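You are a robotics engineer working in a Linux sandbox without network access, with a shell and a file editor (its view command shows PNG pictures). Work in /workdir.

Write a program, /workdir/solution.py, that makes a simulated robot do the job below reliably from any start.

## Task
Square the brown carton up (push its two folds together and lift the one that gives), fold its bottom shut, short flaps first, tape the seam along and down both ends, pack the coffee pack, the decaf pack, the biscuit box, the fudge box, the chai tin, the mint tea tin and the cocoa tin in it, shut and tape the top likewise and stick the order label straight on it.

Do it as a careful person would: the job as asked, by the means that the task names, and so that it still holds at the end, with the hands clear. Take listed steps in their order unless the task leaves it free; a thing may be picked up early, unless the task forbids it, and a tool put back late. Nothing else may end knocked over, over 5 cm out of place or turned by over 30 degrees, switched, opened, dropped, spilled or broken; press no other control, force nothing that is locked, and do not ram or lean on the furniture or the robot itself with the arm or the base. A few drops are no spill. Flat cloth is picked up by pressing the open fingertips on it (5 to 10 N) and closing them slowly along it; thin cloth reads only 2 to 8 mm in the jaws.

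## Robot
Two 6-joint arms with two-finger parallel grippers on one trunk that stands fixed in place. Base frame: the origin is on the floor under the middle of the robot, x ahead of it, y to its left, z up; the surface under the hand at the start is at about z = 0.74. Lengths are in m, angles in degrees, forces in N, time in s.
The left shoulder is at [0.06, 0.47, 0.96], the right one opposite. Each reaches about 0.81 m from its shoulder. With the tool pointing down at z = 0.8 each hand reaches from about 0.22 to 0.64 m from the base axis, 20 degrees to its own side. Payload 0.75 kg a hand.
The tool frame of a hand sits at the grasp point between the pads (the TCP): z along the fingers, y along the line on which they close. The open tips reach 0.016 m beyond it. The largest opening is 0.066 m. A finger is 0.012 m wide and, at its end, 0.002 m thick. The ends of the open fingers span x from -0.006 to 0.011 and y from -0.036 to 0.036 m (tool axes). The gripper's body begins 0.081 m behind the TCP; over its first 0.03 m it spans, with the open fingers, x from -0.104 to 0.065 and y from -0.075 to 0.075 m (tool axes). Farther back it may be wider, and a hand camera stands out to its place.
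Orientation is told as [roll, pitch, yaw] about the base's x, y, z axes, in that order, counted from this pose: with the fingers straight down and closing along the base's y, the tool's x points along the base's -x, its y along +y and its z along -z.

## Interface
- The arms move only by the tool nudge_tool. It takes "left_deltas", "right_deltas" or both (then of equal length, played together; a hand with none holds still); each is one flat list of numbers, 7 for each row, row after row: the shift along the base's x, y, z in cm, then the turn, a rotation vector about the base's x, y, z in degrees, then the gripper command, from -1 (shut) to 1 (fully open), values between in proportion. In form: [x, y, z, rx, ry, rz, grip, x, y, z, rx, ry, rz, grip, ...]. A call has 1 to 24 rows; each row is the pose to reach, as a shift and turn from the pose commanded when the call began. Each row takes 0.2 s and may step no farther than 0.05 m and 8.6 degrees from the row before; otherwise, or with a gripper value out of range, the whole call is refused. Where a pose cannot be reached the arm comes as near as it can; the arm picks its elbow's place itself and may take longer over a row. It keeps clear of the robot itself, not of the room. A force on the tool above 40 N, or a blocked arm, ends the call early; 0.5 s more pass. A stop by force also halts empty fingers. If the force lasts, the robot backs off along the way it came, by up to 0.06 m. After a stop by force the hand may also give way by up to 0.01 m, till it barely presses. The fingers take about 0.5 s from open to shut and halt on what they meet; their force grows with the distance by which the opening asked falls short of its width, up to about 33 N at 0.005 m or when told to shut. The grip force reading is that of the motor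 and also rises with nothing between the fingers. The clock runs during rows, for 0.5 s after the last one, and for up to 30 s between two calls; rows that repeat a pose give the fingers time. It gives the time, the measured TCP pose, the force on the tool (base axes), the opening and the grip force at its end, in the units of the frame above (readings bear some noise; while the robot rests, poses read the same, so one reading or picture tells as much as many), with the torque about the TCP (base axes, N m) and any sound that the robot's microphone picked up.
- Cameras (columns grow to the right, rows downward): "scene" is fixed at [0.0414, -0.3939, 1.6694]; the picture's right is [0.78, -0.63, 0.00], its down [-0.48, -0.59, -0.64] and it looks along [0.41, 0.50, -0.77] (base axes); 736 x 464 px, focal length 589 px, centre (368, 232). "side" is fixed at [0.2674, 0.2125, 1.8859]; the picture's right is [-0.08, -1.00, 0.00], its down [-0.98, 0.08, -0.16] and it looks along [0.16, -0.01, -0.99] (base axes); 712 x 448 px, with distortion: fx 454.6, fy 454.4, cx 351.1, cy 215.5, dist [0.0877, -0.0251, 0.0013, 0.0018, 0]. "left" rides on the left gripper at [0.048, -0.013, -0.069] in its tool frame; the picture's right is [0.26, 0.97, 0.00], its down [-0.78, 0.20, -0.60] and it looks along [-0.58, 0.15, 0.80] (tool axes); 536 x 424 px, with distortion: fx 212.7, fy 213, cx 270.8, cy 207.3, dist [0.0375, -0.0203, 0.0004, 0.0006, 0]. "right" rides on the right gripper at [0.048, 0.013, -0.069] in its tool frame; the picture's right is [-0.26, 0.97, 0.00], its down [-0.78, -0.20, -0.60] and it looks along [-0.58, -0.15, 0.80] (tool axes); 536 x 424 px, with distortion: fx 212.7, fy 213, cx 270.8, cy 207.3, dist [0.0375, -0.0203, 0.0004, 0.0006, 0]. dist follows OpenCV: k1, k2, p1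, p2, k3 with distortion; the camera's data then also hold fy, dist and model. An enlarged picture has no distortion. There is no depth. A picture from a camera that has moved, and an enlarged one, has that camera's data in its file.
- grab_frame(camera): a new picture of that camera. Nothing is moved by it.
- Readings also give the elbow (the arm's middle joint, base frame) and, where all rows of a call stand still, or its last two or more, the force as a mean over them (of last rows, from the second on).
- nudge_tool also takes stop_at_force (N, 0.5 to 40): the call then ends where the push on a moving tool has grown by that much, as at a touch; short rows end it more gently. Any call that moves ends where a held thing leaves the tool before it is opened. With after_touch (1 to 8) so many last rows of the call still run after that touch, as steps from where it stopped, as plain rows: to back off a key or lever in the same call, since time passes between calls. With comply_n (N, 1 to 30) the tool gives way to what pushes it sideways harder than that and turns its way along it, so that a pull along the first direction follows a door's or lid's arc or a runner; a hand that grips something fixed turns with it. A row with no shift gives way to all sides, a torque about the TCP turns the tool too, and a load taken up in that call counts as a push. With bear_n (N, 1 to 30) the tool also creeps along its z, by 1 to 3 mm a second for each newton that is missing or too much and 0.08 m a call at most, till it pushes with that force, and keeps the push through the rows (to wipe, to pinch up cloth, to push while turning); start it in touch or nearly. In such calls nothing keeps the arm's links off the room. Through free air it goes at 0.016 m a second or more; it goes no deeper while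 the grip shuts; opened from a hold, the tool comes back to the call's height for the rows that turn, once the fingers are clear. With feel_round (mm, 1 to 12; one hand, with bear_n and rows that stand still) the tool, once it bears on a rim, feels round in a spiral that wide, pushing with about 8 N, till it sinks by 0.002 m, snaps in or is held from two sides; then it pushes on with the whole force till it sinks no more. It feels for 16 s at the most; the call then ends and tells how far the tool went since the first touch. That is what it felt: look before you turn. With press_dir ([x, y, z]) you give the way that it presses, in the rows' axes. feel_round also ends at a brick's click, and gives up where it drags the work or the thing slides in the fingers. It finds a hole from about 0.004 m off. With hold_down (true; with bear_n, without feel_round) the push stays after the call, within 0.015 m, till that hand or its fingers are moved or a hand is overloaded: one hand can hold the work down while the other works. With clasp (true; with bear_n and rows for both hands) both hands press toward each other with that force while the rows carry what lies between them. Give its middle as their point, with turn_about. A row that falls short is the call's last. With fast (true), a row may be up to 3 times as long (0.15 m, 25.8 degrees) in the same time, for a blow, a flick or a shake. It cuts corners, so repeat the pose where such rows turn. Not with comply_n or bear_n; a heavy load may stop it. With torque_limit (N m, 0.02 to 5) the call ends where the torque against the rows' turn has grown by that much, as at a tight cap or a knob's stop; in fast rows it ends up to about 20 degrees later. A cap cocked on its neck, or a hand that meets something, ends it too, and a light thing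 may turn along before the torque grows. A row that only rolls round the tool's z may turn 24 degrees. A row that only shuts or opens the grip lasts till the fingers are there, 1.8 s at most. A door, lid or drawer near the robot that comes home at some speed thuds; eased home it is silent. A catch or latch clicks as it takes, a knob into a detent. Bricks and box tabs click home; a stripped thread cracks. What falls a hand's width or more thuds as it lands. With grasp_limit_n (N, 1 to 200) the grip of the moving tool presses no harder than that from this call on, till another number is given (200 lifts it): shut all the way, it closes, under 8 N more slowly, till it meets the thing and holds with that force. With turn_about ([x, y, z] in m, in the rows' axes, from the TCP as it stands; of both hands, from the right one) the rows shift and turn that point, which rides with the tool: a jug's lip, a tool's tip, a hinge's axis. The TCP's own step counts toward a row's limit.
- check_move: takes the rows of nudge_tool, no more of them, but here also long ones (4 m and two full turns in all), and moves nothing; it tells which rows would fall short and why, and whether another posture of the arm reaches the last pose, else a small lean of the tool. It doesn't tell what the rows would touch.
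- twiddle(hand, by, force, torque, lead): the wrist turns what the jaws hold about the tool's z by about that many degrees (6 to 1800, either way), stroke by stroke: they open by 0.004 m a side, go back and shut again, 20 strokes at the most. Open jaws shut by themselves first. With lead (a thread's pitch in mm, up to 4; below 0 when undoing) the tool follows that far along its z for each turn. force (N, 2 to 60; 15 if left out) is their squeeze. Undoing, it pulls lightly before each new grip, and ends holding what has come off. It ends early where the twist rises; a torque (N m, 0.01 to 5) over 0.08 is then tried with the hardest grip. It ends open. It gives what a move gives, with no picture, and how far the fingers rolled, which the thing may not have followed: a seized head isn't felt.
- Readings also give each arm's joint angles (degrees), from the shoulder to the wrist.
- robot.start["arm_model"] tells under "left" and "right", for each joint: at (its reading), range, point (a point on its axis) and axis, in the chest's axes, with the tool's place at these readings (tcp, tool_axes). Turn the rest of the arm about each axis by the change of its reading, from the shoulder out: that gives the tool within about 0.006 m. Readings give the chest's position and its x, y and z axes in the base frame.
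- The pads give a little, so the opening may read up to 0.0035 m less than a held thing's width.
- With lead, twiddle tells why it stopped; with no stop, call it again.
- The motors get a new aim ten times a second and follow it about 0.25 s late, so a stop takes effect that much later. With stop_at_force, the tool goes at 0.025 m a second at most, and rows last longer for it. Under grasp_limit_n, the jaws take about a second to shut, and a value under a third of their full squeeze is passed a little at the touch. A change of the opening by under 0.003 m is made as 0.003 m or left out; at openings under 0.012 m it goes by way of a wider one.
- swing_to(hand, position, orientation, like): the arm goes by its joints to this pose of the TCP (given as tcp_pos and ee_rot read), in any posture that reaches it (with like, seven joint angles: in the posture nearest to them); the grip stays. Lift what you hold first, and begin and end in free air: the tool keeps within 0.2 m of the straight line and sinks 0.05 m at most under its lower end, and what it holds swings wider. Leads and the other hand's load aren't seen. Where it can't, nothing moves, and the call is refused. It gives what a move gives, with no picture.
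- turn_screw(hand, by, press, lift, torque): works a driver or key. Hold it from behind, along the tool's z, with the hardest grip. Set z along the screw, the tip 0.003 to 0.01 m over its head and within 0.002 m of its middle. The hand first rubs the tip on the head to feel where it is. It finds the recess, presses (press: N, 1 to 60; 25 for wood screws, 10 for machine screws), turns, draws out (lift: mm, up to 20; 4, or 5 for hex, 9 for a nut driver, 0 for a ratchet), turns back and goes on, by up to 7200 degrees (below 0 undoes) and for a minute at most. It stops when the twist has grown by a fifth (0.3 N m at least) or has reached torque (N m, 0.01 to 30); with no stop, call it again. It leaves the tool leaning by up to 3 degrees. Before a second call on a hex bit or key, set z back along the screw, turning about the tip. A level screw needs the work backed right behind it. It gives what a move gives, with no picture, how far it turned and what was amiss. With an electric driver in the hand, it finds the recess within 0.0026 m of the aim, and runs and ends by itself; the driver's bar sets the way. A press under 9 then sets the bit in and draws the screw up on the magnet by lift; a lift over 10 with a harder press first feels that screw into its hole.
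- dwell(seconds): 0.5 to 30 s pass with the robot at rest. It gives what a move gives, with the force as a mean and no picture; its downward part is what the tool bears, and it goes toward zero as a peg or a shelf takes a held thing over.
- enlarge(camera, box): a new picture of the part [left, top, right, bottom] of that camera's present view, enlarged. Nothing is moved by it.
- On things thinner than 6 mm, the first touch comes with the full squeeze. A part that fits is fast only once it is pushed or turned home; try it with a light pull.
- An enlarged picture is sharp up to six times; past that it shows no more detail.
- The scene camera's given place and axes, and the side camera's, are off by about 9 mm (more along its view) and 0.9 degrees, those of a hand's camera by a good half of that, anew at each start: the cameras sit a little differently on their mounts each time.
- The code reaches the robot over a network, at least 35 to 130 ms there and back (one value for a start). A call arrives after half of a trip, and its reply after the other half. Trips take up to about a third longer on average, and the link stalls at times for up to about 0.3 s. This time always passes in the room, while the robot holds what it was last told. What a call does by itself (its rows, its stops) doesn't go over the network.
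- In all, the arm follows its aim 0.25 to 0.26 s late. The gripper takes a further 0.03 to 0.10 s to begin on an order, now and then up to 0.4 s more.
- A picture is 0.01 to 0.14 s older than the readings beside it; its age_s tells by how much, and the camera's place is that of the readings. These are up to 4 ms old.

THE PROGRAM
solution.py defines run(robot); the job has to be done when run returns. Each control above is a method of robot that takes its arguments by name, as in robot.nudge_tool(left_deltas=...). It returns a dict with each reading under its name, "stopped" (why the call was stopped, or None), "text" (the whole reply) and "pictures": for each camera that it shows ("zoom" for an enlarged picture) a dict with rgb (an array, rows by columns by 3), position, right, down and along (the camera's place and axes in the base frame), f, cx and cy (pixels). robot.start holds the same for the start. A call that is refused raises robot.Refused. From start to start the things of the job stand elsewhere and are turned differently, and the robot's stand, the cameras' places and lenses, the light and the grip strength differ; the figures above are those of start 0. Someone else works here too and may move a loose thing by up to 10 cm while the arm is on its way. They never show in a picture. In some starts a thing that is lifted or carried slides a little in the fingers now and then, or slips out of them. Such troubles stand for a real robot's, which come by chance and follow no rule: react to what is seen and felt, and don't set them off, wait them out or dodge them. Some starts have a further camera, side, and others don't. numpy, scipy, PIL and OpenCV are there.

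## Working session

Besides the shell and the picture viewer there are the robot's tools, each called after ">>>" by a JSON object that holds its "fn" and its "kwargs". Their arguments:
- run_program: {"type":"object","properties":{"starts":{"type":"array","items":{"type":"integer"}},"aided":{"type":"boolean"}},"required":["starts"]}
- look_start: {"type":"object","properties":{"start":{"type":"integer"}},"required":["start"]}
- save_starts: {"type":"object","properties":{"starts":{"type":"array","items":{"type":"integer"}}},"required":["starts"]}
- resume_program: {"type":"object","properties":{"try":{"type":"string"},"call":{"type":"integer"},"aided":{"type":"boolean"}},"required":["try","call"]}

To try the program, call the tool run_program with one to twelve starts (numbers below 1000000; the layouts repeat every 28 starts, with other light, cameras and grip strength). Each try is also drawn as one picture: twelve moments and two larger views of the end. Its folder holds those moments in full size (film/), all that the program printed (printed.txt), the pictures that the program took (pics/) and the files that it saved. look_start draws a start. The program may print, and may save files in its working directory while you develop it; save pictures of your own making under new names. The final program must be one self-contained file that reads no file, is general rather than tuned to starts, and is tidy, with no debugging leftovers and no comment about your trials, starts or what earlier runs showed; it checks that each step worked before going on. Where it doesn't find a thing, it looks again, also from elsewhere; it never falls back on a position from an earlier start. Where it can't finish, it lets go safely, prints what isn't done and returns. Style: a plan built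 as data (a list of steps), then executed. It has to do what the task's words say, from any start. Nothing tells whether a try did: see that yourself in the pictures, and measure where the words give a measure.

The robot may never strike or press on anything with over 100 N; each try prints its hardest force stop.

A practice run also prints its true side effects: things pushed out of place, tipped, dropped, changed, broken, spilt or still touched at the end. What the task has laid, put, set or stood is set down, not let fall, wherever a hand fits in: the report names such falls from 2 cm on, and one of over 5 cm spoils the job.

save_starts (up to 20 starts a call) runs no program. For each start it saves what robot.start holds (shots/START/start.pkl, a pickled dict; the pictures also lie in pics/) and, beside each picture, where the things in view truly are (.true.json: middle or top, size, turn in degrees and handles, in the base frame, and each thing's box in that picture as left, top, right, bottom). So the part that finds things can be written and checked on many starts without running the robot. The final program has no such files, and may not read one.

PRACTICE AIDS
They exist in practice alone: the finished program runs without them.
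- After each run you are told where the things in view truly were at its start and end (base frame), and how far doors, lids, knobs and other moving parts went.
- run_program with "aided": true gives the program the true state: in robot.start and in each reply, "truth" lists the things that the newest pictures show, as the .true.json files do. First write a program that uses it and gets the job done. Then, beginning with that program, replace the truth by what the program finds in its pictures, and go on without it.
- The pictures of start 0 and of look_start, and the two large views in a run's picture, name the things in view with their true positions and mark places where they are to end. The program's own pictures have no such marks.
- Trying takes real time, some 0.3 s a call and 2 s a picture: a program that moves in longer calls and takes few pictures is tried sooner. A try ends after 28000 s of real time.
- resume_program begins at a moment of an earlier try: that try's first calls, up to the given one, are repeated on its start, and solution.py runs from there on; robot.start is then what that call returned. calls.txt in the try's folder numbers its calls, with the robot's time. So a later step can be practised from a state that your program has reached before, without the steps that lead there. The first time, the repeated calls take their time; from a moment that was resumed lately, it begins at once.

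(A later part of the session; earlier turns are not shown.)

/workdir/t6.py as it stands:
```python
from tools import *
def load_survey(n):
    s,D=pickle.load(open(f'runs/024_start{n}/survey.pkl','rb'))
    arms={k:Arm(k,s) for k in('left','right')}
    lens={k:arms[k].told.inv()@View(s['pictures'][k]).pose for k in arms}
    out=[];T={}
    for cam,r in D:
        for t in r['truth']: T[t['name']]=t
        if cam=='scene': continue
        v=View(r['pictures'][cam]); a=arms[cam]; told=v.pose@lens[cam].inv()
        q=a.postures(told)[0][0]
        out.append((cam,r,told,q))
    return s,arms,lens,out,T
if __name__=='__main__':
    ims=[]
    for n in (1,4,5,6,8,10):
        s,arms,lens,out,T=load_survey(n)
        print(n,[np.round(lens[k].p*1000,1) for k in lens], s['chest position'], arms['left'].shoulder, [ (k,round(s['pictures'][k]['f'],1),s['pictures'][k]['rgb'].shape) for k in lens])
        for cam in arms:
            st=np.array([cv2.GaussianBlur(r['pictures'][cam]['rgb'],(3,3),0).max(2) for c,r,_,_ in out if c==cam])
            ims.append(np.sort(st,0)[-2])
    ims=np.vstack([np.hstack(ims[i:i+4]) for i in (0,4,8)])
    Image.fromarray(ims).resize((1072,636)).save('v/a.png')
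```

View /workdir/v/a.png

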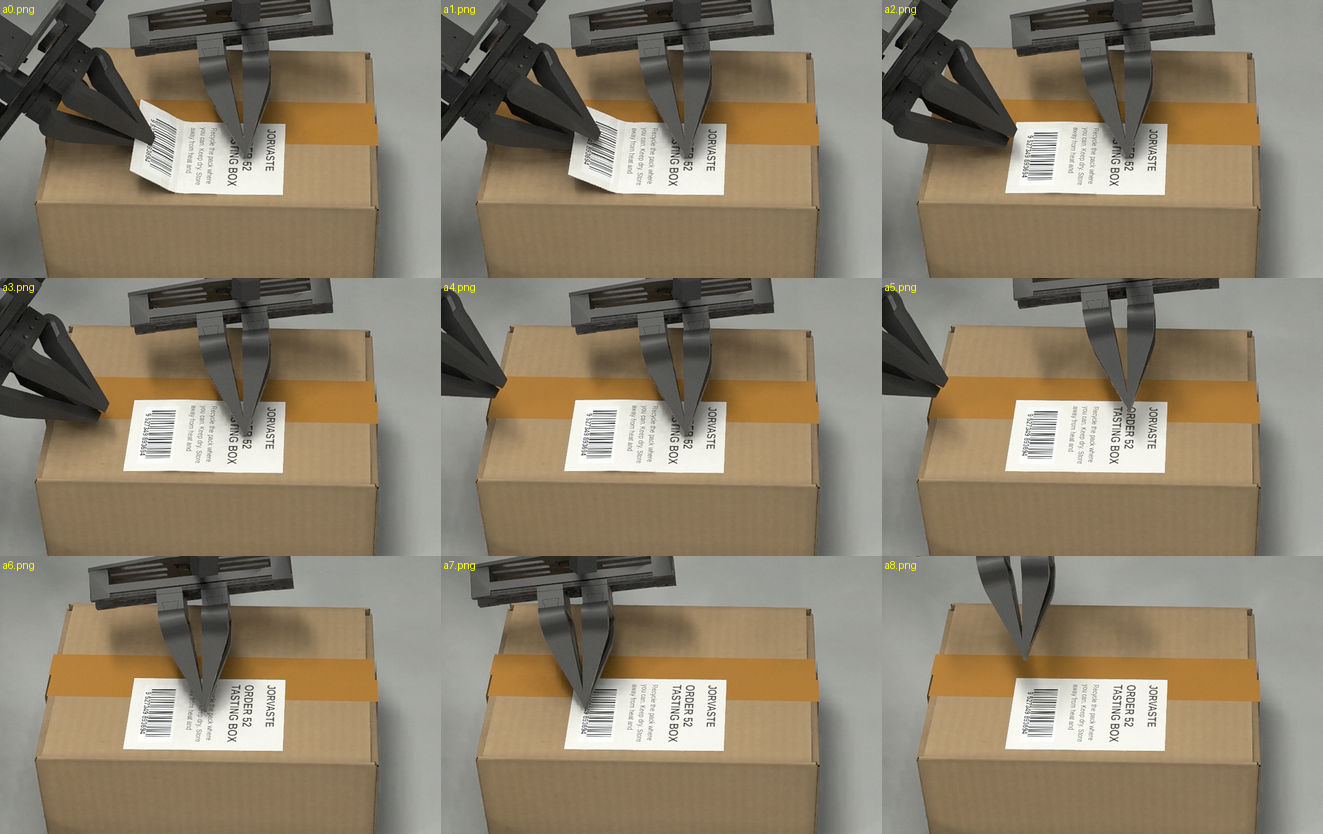

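```bash
cd /workdir; cat t25.py | head -40; python3 t25.py; ls v; cat t18.py; cat t21.py | head -20
```

```text
from t21 import *
S=330
def px(p): return (int((0.65-p[1])*S), int((0.85-p[0])*S))
tiles=[]
col={'coffee':(0,0,0),'decaf':(255,80,0),'biscuit':(0,200,230),'fudge':(180,100,255),'chai':(0,0,220),'mint':(0,180,0),'cocoa':(0,120,255),'order':(150,150,150),'red':(0,0,160)}
def rect(im,c,yaw,size,color,th=-1):
    P=Pose(vec(c[0],c[1],0),rot(Z,yaw)); cv2.fillPoly(im,[np.array([px(P@vec(a*size[0]/2,b*size[1]/2,0)) for a,b in((1,1),(1,-1),(-1,-1),(-1,1))])],color) if th<0 else cv2.polylines(im,[np.array([px(P@vec(a*size[0]/2,b*size[1]/2,0)) for a,b in((1,1),(1,-1),(-1,-1),(-1,1))])],True,color,1)
for s,D in LAY.items():
    im=np.full((int(0.72*S),int(1.32*S),3),255,np.uint8)
    for x in np.arange(0.2,0.85,0.1): cv2.line(im,px((x,0.65)),px((x,-0.7)),(230,230,230))
    for y in np.arange(-0.6,0.65,0.1): cv2.line(im,px((0.1,y)),px((0.85,y)),(230,230,230) if abs(y)>0.01 else (180,180,180))
    for sy in (0.47,-0.47): cv2.circle(im,px((0.06,sy)),int(0.595*S),(200,200,255))
    c=D['brown carton']; F=Pose(c['centre'],rot(Z,c['yaw']+90)); rect(im,F@vec(0,-0.085,0),c['yaw']+90,(0.274,0.41),(170,200,220))
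    for k,t in D.items():
        if k.split()[0] in col: rect(im,t['centre'],t['yaw'],t['size'],col[k.split()[0]])
    rect(im,(0.38,-0.06),-25,(0.247,0.177),(0,0,0),1)
    cv2.putText(im,str(s),(5,20),0,0.6,(0,0,0)); cv2.rectangle(im,(0,0),im.shape[1::-1],(0,0,0)); tiles.append(im)
tiles+= [tiles[0]*0+255]*2
cv2.imwrite('v/a.png',np.vstack([np.hstack(tiles[i:i+4]) for i in range(0,16,4)]))
print(LAY[0].keys()); print(LAY[0]['coffee pack'])
dict_keys(['brown carton', 'coffee pack', 'brown carton inside', 'decaf pack', 'biscuit box', 'fudge box', 'chai tin', 'mint tea tin', 'cocoa tin', 'order label', 'brown carton back bottom flap', 'brown carton front bottom flap', 'brown carton left bottom flap', 'brown carton back wall', 'brown carton left wall', 'brown carton right wall'])
{'name': 'coffee pack', 'centre': [0.34, 0.4, 0.757], 'size': [0.095, 0.048, 0.034], 'yaw': 113.0, 'tilt': 0, 'foot_top_z': [0.74, 0.774], 'box': [270, 74, 346, 124]}
a.png
b.png
scene6.png
side6.png
from tools import *
import pickle
exec(open('src/dev.py').read().replace("_log = open('log.txt', 'w')","import sys; _log=sys.stdout").replace("Arm.read=_read2",""))
start=pickle.load(open('shots/0/start.pkl','rb'))
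L,R=Arm('left',start),Arm('right',start)
if __name__=='__main__':
    B0=Pose(vec(0.515,-0.035,0.828),np.column_stack([Y,Z,X]))
    for sg in (1,-1):
        for arm,s in ((L,1),(R,-1)):
            h=finger(vec(s*0.1235,0.045,0),vec(-s*math.cos(0.35),0,math.sin(0.35)),sg*Y,0)
            path=[Pose(B0.p+vec(-0.095*t,0,0.085*min(1,3*t)),rot(Y,90*t)@B0.R)@h for t in np.linspace(0,1,10)]
            print(sg,np.round(path[-1].R[:,0],2)); jp(arm,path)
from t18 import *
import json
LAY={}
for s in range(14):
    try: T=json.load(open(glob.glob('shots/%d/pics/*side*.true.json'%s)[0] if glob.glob('shots/%d/pics/*side*.true.json'%s) else glob.glob('shots/%d/pics/*scene*.true.json'%s)[0]))
    except Exception as e: print(s,e); continue
    D={}
    for f in glob.glob('shots/%d/pics/*.true.json'%s):
        T=json.load(open(f)); T=T['things'] if isinstance(T,dict) and 'things' in T else T
        D.update({t['name']:t for t in T})
    LAY[s]=D
if __name__=='__main__':
    for s,D in LAY.items():
        print(s,*[(k[:5],D[k]['centre'][:2],D[k]['yaw']) for k in D if k in('brown carton','order label') or 'gun' in k])
```

View /workdir/v/a.png

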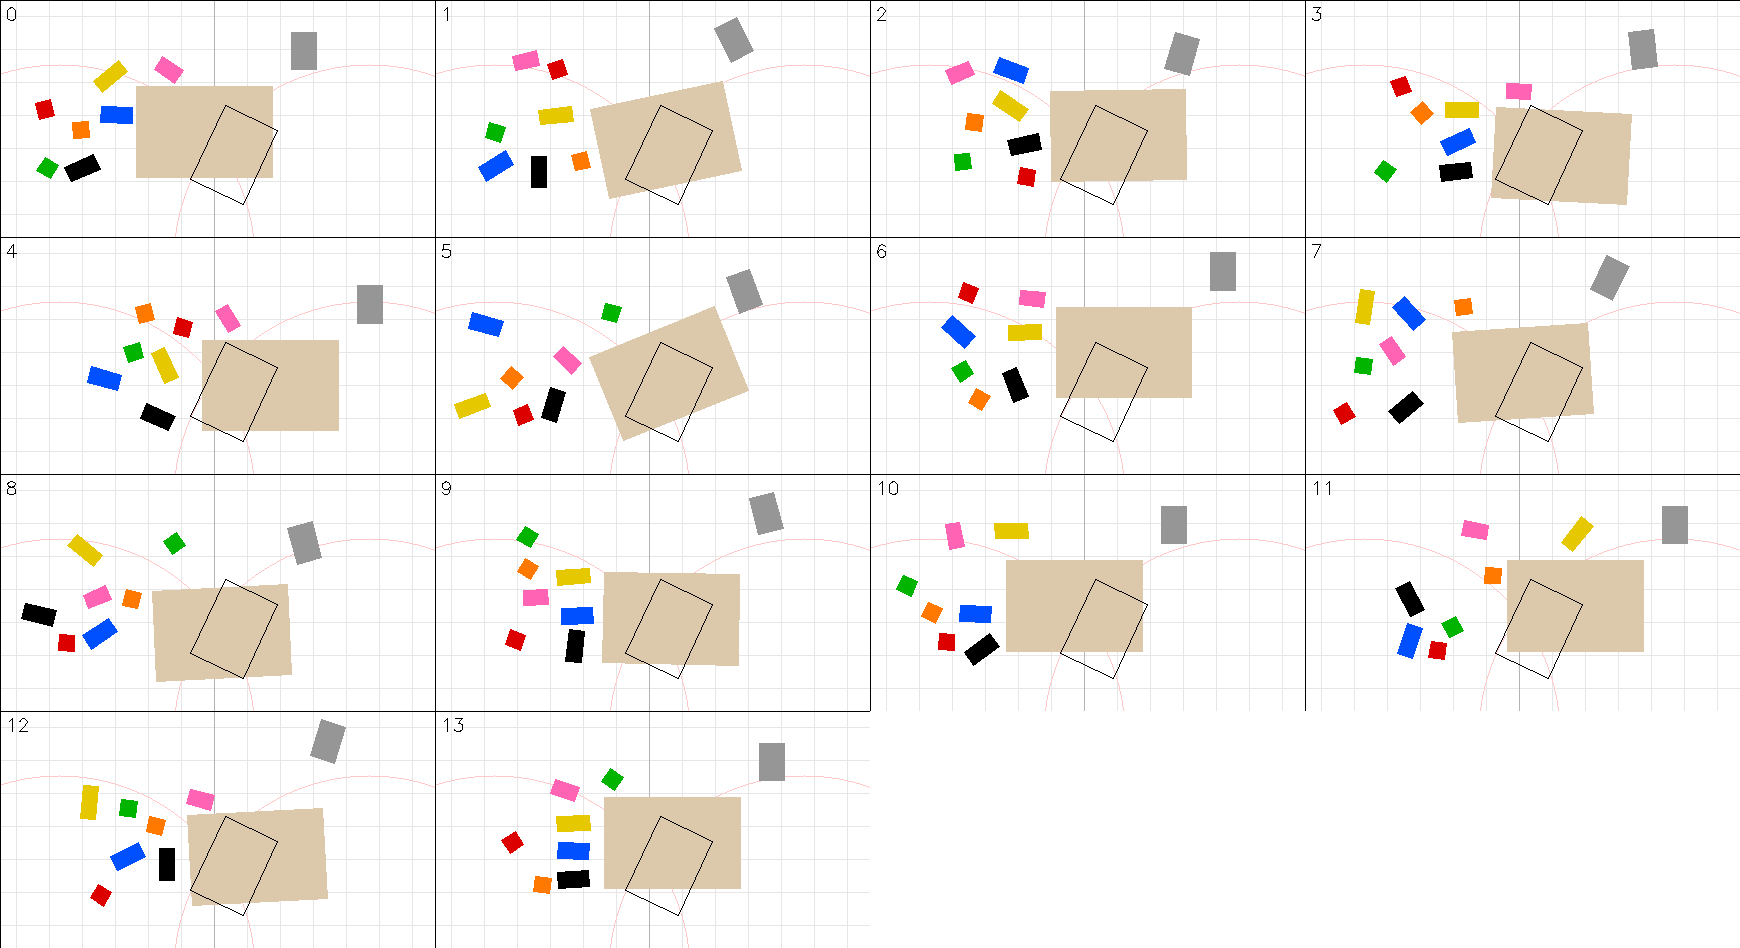

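```bash
cd /workdir; python3 t21.py; cat t15.py | head -50; cat t26.py | head -40
```

```text
0 ('brown', [0.45, 0.115], -90.0) ('order', [0.695, -0.27], -90.0)
1 ('brown', [0.408, 0.033], -78.0) ('order', [0.73, -0.256], -62.0)
2 ('brown', [0.438, -0.018], -89.0) ('order', [0.686, -0.296], -106.0)
3 ('brown', [0.382, -0.042], -93.0) ('order', [0.7, -0.373], -84.0)
4 ('brown', [0.4, -0.085], -90.0) ('order', [0.645, -0.47], -90.0)
5 ('brown', [0.404, 0.02], -68.0) ('order', [0.686, -0.288], -70.0)
6 ('brown', [0.5, -0.035], -90.0) ('order', [0.745, -0.42], -90.0)
7 ('brown', [0.432, 0.075], -86.0) ('order', [0.725, -0.273], -116.0)
8 ('brown', [0.364, 0.062], -87.0) ('order', [0.641, -0.274], -75.0)
9 ('brown', [0.413, 0.019], -91.0) ('order', [0.73, -0.354], -76.0)
10 ('brown', [0.45, 0.115], -90.0) ('order', [0.695, -0.27], -90.0)
11 ('brown', [0.45, -0.085], -90.0) ('order', [0.695, -0.47], -90.0)
12 ('brown', [0.404, -0.045], -87.0) ('order', [0.758, -0.345], -107.0)
13 ('brown', [0.45, 0.015], -90.0) ('order', [0.695, -0.37], -90.0)
from t13 import *
TC=pickle.load(open('truecal.pkl','rb'))
for n in (1,4,5,6,8,10):
    s,A,V,T=views_of(n); d={}
    for a in A:
        _,_,o,lp,lr,_,_=[t for t in TC if t[0]==n and t[1]==a.name][0]
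        d[a.name]=dict(offsets=o,lp=lp,lr=lr,grey=a.grey,clear=a.clear,tips=a.tips)
    d['key']=s['pictures']['scene']['position']; pickle.dump(d,open(f'cal/{n}.pkl','wb'))
def finger(p, d, closing, off):
    R=tool_axes(d, closing); return Pose(np.array(p)-R@vec(0.0025,off,0.016),R)
L,R=A
for x in (0.29,0.31,0.33,0.36):
  for y in (0.0,0.06,0.12):
    row=[]
    for fwd in (35,45):
      for side in (0,15,30):
        d=unit(vec(math.tan(math.radians(fwd)),-math.tan(math.radians(side))/math.cos(math.radians(fwd)),-1)); n=unit(np.cross(d,Y)); n*=np.sign(n[2])
        row.append('%4d/%4d'%(L.slack(finger((x,y,0.745),d,n,-0.034)),L.slack(finger((x,y,0.745),d,-n,0.034))))
    print(x,y,*row)
print(tool_axes(d,n))
from t21 import *
exec(open('src/exp_pack.py').read())
import sys,types
def trial(spot,lays=LAY):
    T=Pose(vec(spot[0],spot[1],TABLE+0.1035),rot(Z,spot[2])); tally={}
    for s in lays:
        D=LAY[s]; items={k:(Pose(vec(*D[k]['centre'][:2],TABLE),rot(Z,D[k]['yaw'])),D[k]['size']) for k in SLOTS}
        rig=Rig(types.SimpleNamespace(start=start)); rig.left.joints=rig.right.joints=vec(-80,-30,60,0,60,0); out=[]
        for k in SLOTS:
            P,size=items.pop(k)
            rig.obstacles=lambda: FIXED[:2]+[(T.shifted(-0.009*Z),(0.25,0.18,0.19))]+[(p.shifted(z[2]/2*Z),z) for p,z in items.values()]
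            o=plan_pack(rig,T,k,P,size,rig.arms)
            if o: r=o[1].name[0]+'%d'%(1000*o[3][2])
            else:
                f=plan_fetch(rig,P,size,rig.arms); r='F'+f[1].name[0]+'%d'%f[0] if f else '---'
            out.append(r); tally[r[0]]=tally.get(r[0],0)+1
        if '-v' in sys.argv: print(s,*['%-5s'%r for r in out])
    print(spot,tally)
if __name__=='__main__':
    for spot in eval(sys.argv[1]): trial(spot)
```

```bash
cd /workdir; grep -h '>>' runs/*/log.txt | sed 's/t=[0-9.]*//; s/[0-9.]\+/N/g' | sort | uniq -c | sort -rn | head -20; sed -n '/^START/,$p' runs/109_start4/solution.py | head -60; cat runs/109_start4/log.txt | cut -c1-170 | head -50; cat t13.py | head -40; cat tools.py
```

```text
     45   >>  heard: rip
     28   >>  left hand out of reach, approached as far as the arm can: row N (row N: the arm would meet the robot's body; short by N m and N degrees)
     11   >>  stopped in row N (left hand): the force on the tool passed its limit at N N (the readings are from after the stop); the commanded pose is now the measured one
      8   >>  the left wrist leant on something, up to N N
      6   >>  stops so far: N, the hardest at N N
      5   >>  stopped in row N (right hand): the force on the tool passed its limit at N N (the readings are from after the stop); the commanded pose is now the measured one
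      5   >>  right hand out of reach, approached as far as the arm can: row N (row N: joint N at its end (N is at the shoulder); short by N m and N degrees)
      5   >>  left hand out of reach, approached as far as the arm can: row N (row N: the arm can't take that pose from this posture; short by N m and N degrees)
      5   >>  left hand out of reach, approached as far as the arm can: row N (row N: joint N at its end (N is at the shoulder); short by N m and N degrees)
      5   >>  heard: snap
      4   >>  stops so far: N, the hardest at N N / stopped in row N (right hand): the force on the tool passed its limit at N N (the readings are from after the stop); the commanded pose is now the measured one
      4   >>  stopped in row N (right hand): the arm was blocked; the commanded pose is now the measured one
      3   >>  stopped in row N (right hand): the held thing left the tool; the commanded pose is now the measured one
      2   >>  stopped in row N (right hand): the arm was blocked (hand on something outside); the commanded pose is now the measured one
      2   >>  stopped in row N (left hand): the arm was blocked (hand on something outside); the commanded pose is now the measured one
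      2   >>  right hand out of reach, approached as far as the arm can: row N (row N: the arm would meet the robot's body; short by N m and N degrees)
      2   >>  heard: thud
      2   >>  heard: snap, rip
      1   >>  right hand out of reach, approached as far as the arm can: row N (row N: the arm is stretched; short by N m and N degrees)
      1   >>  left hand out of reach, approached as far as the arm can: row N (row N: the arm would meet the robot's body; short by N m and N degrees) / the left wrist leant on something, up to N N
START=4
def experiment(robot):
    rig,L,R=begin(robot); known(rig,[])
    B=boxframe(rig,'scene'); rig.box=(B,(0.25,0.18,0.11)); T=topframe(B,0).shifted(0.002*Z); h=hd(T)
    G=Pose(vec(0.413,-0.526,0.769),rot(Z,9.5)); rig.known={k:v for k,v in rig.known.items() if 'gun' not in k}
    rig.lax=True; hold=L.aim
    for _ in range(3):
        take_gun(rig,G)
        if R.opening>0.01: break
        R.carry(); rig.push(L,hold,load=-16*Z); t=truth(rig)['red tape gun']; G=Pose(t['centre'],rot(Z,t['yaw']))
    rig.lax=False
    at,info,roll=gunkit(rig,T); g=gun_grip()
    rig.travel(R,at(0.152,0.04,76),speed=0.15,spin=30); rig.move(R,at(0.148,-0.05,76),speed=0.1); rig.settle(R,within=0.003); info('behind')
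    trim=np.zeros(3); extra=0.0
    def step(x,z,p,n,N,name=None):
        nonlocal trim,extra
        f=-(N+extra)*n if N else 0*n; roll([(x+trim[0],z+trim[2],p,trim[1],f[0],f[2])]); info('%d %d e%.1f'%(1000*x,1000*z,extra),name)
        P=T.inv()@R.pose@g.inv()@ROLLER; e=vec(x,0,z)-P; trim+=0.6*(e-n*(e@n)*(N>0))
        if N: extra+=0.5*(N-(T.R.T@est(R))@n)
    for z in (-0.05,-0.05): step(0.1355,z,76,X,8)
    for z in np.arange(-0.044,-0.005,0.006): step(0.1355,z,np.interp(z,[-0.05,0],[76,70]),X,8)
    step(0.1355,0.018,66,X,4); trim[:]=0; extra=2; step(0.11,0.018,62,Z,0); step(0.108,0.016,60,Z,0); step(0.108,0.012,60,Z,9,'a0')
    for x in np.arange(0.1,0.035,-0.01): step(x,0.012,np.interp(x,[-0.115,0.114],[35,60]),Z,9)
    info('mid','a1')
    hold=finger(T@vec(-0.02,0.062,0),lean(45,h-90),-heading(h),0)
    rig.move(L,L.aim.shifted(0.02*Z),hold.shifted(0.03*Z+0.02*T.R[:,1]),hold.shifted(0.012*Z),speed=0.1)
    rig.push(L,hold,load=-15*Z); boxframe(rig,'scene')
    for x in (0.02,0,-0.02,-0.04,-0.06,-0.08,-0.1,-0.115): step(x,0.012,np.interp(x,[-0.115,0.114],[35,60]),Z,9)
    info('end','a2')
    step(-0.145,0.012,33,Z,4); trim[:]=0; extra=0; step(-0.146,0.004,31,X,0); step(-0.145,-0.008,30,X,0)
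    for z in (-0.008,-0.008,-0.014,-0.02,-0.026,-0.032,-0.038,-0.044): step(-0.1355,z,30,-X,8)
    for p in (38,44,50,54): step(-0.1355,-0.044,p,-X,5)
    rig.move(R,at(-0.16,-0.04,50),at(-0.16,0.05,50)); info('away','a3'); rig.move(R,at(-0.1,0.18,50))


    B(396,-49,792) hd-21.5 up(0,0,100) phi89.1 res0.7 backT=90 frontT=90 leftB=90 leftT=90 rightT=90
at gun t=871.5 | r s(1,-3,-4) p(366,-550,769) e(1,2,0) r0.4 F(-1,1,5) o52.4
gripped t=873.1 | r s(1,-3,-4) p(367,-551,769) e(2,0,0) r0.5 F(-1,1,1) o21.7
      gun (414,-527,769) 9.0 0 model (415,-526,769) (0,0,9)
lifted t=874.8 | r s(1,-3,-4) p(363,-551,850) e(-2,0,1) r0.3 F(0,0,-10) o21.7
      gun (410,-527,851) 9.0 0 model (411,-526,850) (0,0,10)
   behind roller (148,-4,-51) tilt 0.4 skew -0.2 pitch 76 F (2,4,-2) o21.7
   135 -50 e0.0 roller (130,2,-54) tilt 0.3 skew 0.4 pitch 76 F (6,-1,11) o21.8
   135 -50 e0.9 roller (125,-1,-55) tilt 0.8 skew 0.9 pitch 77 F (5,-3,10) o22.2
   135 -44 e2.6 roller (120,-3,-54) tilt 1.5 skew 1.0 pitch 77 F (5,-5,8) o22.7
   135 -38 e4.1 roller (118,2,-41) tilt 1.4 skew 1.6 pitch 76 F (6,-5,8) o22.7
   135 -32 e5.3 roller (118,0,-33) tilt 1.8 skew 2.2 pitch 75 F (7,-4,7) o22.7
   135 -26 e5.8 roller (119,2,-26) tilt 1.7 skew 2.9 pitch 74 F (7,-6,8) o22.7
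   135 -20 e6.0 roller (119,1,-18) tilt 1.6 skew 3.3 pitch 73 F (10,-2,4) o22.7
   135 -14 e5.2 roller (119,-1,-13) tilt 1.9 skew 2.9 pitch 72 F (6,-8,8) o22.7
   135 -8 e6.0 roller (119,-1,-9) tilt 2.0 skew 2.9 pitch 71 F (8,-5,5) o22.7
   135 18 e6.1 roller (78,17,19) tilt 0.2 skew 2.8 pitch 70 F (3,4,0) o21.7
   110 18 e2.0 roller (111,-1,15) tilt 0.8 skew -0.4 pitch 62 F (4,6,-3) o21.7
   108 16 e2.0 roller (108,2,15) tilt 0.5 skew -0.3 pitch 60 F (2,6,-1) o21.7
   108 12 e2.0 roller (109,-1,15) tilt 0.7 skew 0.4 pitch 59 F (1,4,9) o21.7
   100 12 e1.8 roller (106,-4,14) tilt 1.2 skew 0.8 pitch 57 F (3,5,5) o21.7
   90 12 e3.6 roller (96,-5,14) tilt 1.6 skew 0.6 pitch 55 F (1,1,10) o21.7
   80 12 e3.3 roller (80,0,14) tilt 1.4 skew 0.4 pitch 55 F (0,1,9) o21.7
   70 12 e3.1 roller (71,0,14) tilt 1.5 skew 0.3 pitch 53 F (1,1,9) o21.7
   60 12 e3.2 roller (63,0,14) tilt 1.9 skew 0.9 pitch 52 F (1,2,10) o21.7
   50 12 e2.6 roller (49,-1,13) tilt 1.7 skew 0.4 pitch 51 F (0,2,10) o21.7
   40 12 e2.0 roller (38,1,13) tilt 1.7 skew 0.4 pitch 50 F (0,0,9) o21.7
   mid roller (38,1,13) tilt 1.7 skew 0.4 pitch 50 F (0,0,9) o21.7
    B(395,-49,792) hd-21.5 up(0,0,100) phi89.1 res0.7 backT=90 frontB=90 frontT=53 leftB=90 leftT=90 rightT=90
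   20 12 e2.1 roller (24,-2,12) tilt 1.8 skew 0.1 pitch 48 F (2,0,8) o21.7
   0 12 e2.8 roller (-2,0,12) tilt 2.1 skew 0.5 pitch 46 F (1,-2,8) o21.8
   -20 12 e3.3 roller (-21,1,11) tilt 2.1 skew 0.3 pitch 43 F (0,-2,9) o21.8
   -40 12 e3.4 roller (-41,0,11) tilt 2.2 skew 0.4 pitch 41 F (1,-2,8) o21.8
   -60 12 e3.8 roller (-53,-5,9) tilt 2.4 skew -1.0 pitch 39 F (4,-2,5) o22.0
   -80 12 e5.7 roller (-92,0,6) tilt 2.5 skew 0.2 pitch 38 F (1,-2,7) o22.4
   -100 12 e6.6 roller (-101,-1,6) tilt 2.7 skew -0.2 pitch 35 F (3,-2,7) o22.4
   -115 12 e7.6 roller (-115,-1,5) tilt 2.9 skew -0.3 pitch 34 F (3,-2,9) o22.4
   end roller (-115,-1,5) tilt 2.9 skew -0.3 pitch 34 F (3,-2,9) o22.4
   -145 12 e7.5 roller (-155,-1,-7) tilt 1.3 skew -1.5 pitch 34 F (2,-5,1) o21.7
   -146 4 e0.0 roller (-142,1,4) tilt -0.1 skew -0.0 pitch 30 F (-1,2,1) o21.7
   -145 -8 e0.0 roller (-144,0,-1) tilt -0.8 skew -0.2 pitch 29 F (1,1,1) o21.7
   -135 -8 e0.0 roller (-134,5,-1) tilt -1.3 skew 0.3 pitch 28 F (-10,3,3) o21.8
   -135 -8 e-0.8 roller (-134,5,-1) tilt -1.6 skew 0.6 pitch 28 F (-9,4,5) o21.8
   -135 -14 e-1.2 roller (-135,3,-2) tilt -1.4 skew 1.8 pitch 27 F (-8,3,8) o21.8
   -135 -20 e-1.1 roller (-137,3,-7) tilt -0.6 skew 3.2 pitch 25 F (-11,1,12) o21.7
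   -135 -26 e-2.5 roller (-141,2,-15) tilt 0.3 skew 4.2 pitch 24 F (-10,1,14) o21.8
   -135 -32 e-3.6 roller (-145,2,-26) tilt 0.4 skew 4.9 pitch 23 F (-11,1,15) o22.7
   -135 -38 e-5.2 roller (-146,3,-30) tilt 1.0 skew 5.9 pitch 22 F (-10,1,16) o23.4
   -135 -44 e-6.0 roller (-147,5,-35) tilt 1.8 skew 7.1 pitch 21 F (-10,4,18) o24.1
   -135 -44 e-7.0 roller (-154,6,-35) tilt 1.5 skew 9.4 pitch 28 F (-8,3,19) o24.6
from t6 import *
from t8 import true_place
import time
def views_of(n):
    s,arms,lens,out,T=load_survey(n); V=[]
    for cam,r,told,q in out:
        arms[cam].joints=q; arms[cam].told=told; V.append(View(r['pictures'][cam],arms[cam]))
    for a in arms.values(): study_hand(a,[v for v in V if v.arm is a])
    return s,list(arms.values()),V,T
def lean(tilt,toward): return heading(toward)*math.sin(math.radians(tilt))-Z*math.cos(math.radians(tilt))
def work(a):
    return [Pose(vec(x,y*a.side,0.76),tool_axes(lean(t,-a.side*60),heading(c))) for x in(0.32,0.5) for y in(0.0,0.3) for t in (0,40) for c in (30,120) if a.slack(Pose(vec(x,y*a.side,0.76),tool_axes(lean(t,-a.side*60),heading(c))))>0]
if __name__=='__main__':
  for n in [int(a) for a in sys.argv[1:]] or (1,4,5,6,8,10):
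    s,A,V,T=views_of(n); G=goods(); u,c=tape_gun(),flat_carton(); t0=time.time()
    r=calibrate(A,V,u,c,G); things=[t for t in G+[u,c] if t.pose]
    print('start',n,'%.0fs'%(time.time()-t0),len(r),'med %.2f p80 %.2f'%(np.median(abs(r)),np.percentile(abs(r),80)),' '.join('%s(%d,%d,%.1f)'%(t.name[:4],*(1000*(t.place-true_place(t.name,T))[:2]),wrap((t.place-true_place(t.name,T))[2],t.period)) for t in things))
    est=[(a.offsets.copy(),a.lens) for a in A]
    for t in things: t.stand(*true_place(t.name,T))
    P=[t.pose for t in things]
    for reach,soft in ((9,3),(5,1.2),(3,.6)):
        tr=[(v,t,trace(v,t,reach)) for v in V for t in things]; tr=[t for t in tr if len(t[2])>2]
        r=adjust(A,V,[],lambda:np.concatenate([off_edge(*t) for t in tr]),soft)
    for a,(o,l) in zip(A,est):
        e=np.array([a.chain(a.postures(p)[0][0]-a.offsets+o)[2].p-p.p for p in work(a)])*1000
        print('   ',a.name[0],np.round(o,1),np.round(l.p*1000,1),'| true',np.round(a.offsets,1),np.round(a.lens.p*1000,1),'tips',np.round(tip_misses(next(v for v in V if v.arm is a)),1),'err',np.round(e.mean(0),1),np.round(abs(e-e.mean(0)).max(0),1))
import sys,pickle,json,glob,os
sys.path.insert(0,'/workdir/src')
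_src=''.join(open(f'/workdir/src/{n}.py').read()+'\n' for n in ('core','see','calib','rig'))
exec(_src)
from PIL import Image
np.set_printoptions(precision=4, suppress=True, linewidth=200)
def load_pic(path):
    d=json.load(open(path+'.json')); d['rgb']=np.asarray(Image.open(path+'.png').convert('RGB')); return View(d)
def ortho(view,frame,xr,yr,res):
    xs=np.arange(xr[0],xr[1],res); ys=np.arange(yr[1],yr[0],-res)
    G=np.stack(np.meshgrid(xs,ys),-1).reshape(-1,2)
    px=view.project(frame@np.column_stack([G,np.zeros(len(G))])).reshape(len(ys),len(xs),2).astype('float32')
    return cv2.remap(view.rgb,px[...,0]-0.5,px[...,1]-0.5,cv2.INTER_CUBIC)
def last(k=-1): return sorted(glob.glob('/workdir/runs/*'),key=lambda s:int(os.path.basename(s).split('_')[0]))[k]
def corners(t):
    s=np.array(t['size'])/2
    C=np.array([[a,b,c] for a in(-1,1) for b in(-1,1) for c in(-1,1)])*s
    return Pose(t['centre'],rot(Z,t['yaw']))@C
def fit_boxes(v,things,quiet=True):
    H,W=v.rgb.shape[:2]
    ts=[t for t in things if 'box' in t and 'size' in t and 'carton' not in t['name'] and 'gun' not in t['name'] and t.get('tilt',0)==0]
    def res(x):
        P=Pose(v.pose.p+x[:3],from_turn(x[3:]*100)@v.pose.R); r=[]
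        for t in ts:
            px=v.project(corners(t),P); b=np.r_[px.min(0),px.max(0)]
            m=(np.array(t['box'])>1)&(np.array(t['box'])<np.array([W,H,W,H])-2)
            r.append((b-t['box'])*m)
        return np.r_[np.concatenate(r),x[:3]*20]
    s=least_squares(res,np.zeros(6),loss='soft_l1',f_scale=1.0)
    s=least_squares(res,s.x,loss='cauchy',f_scale=1.0)
    return s.x[:3],s.x[3:]*100,s.fun[:-3].reshape(-1,4)
```

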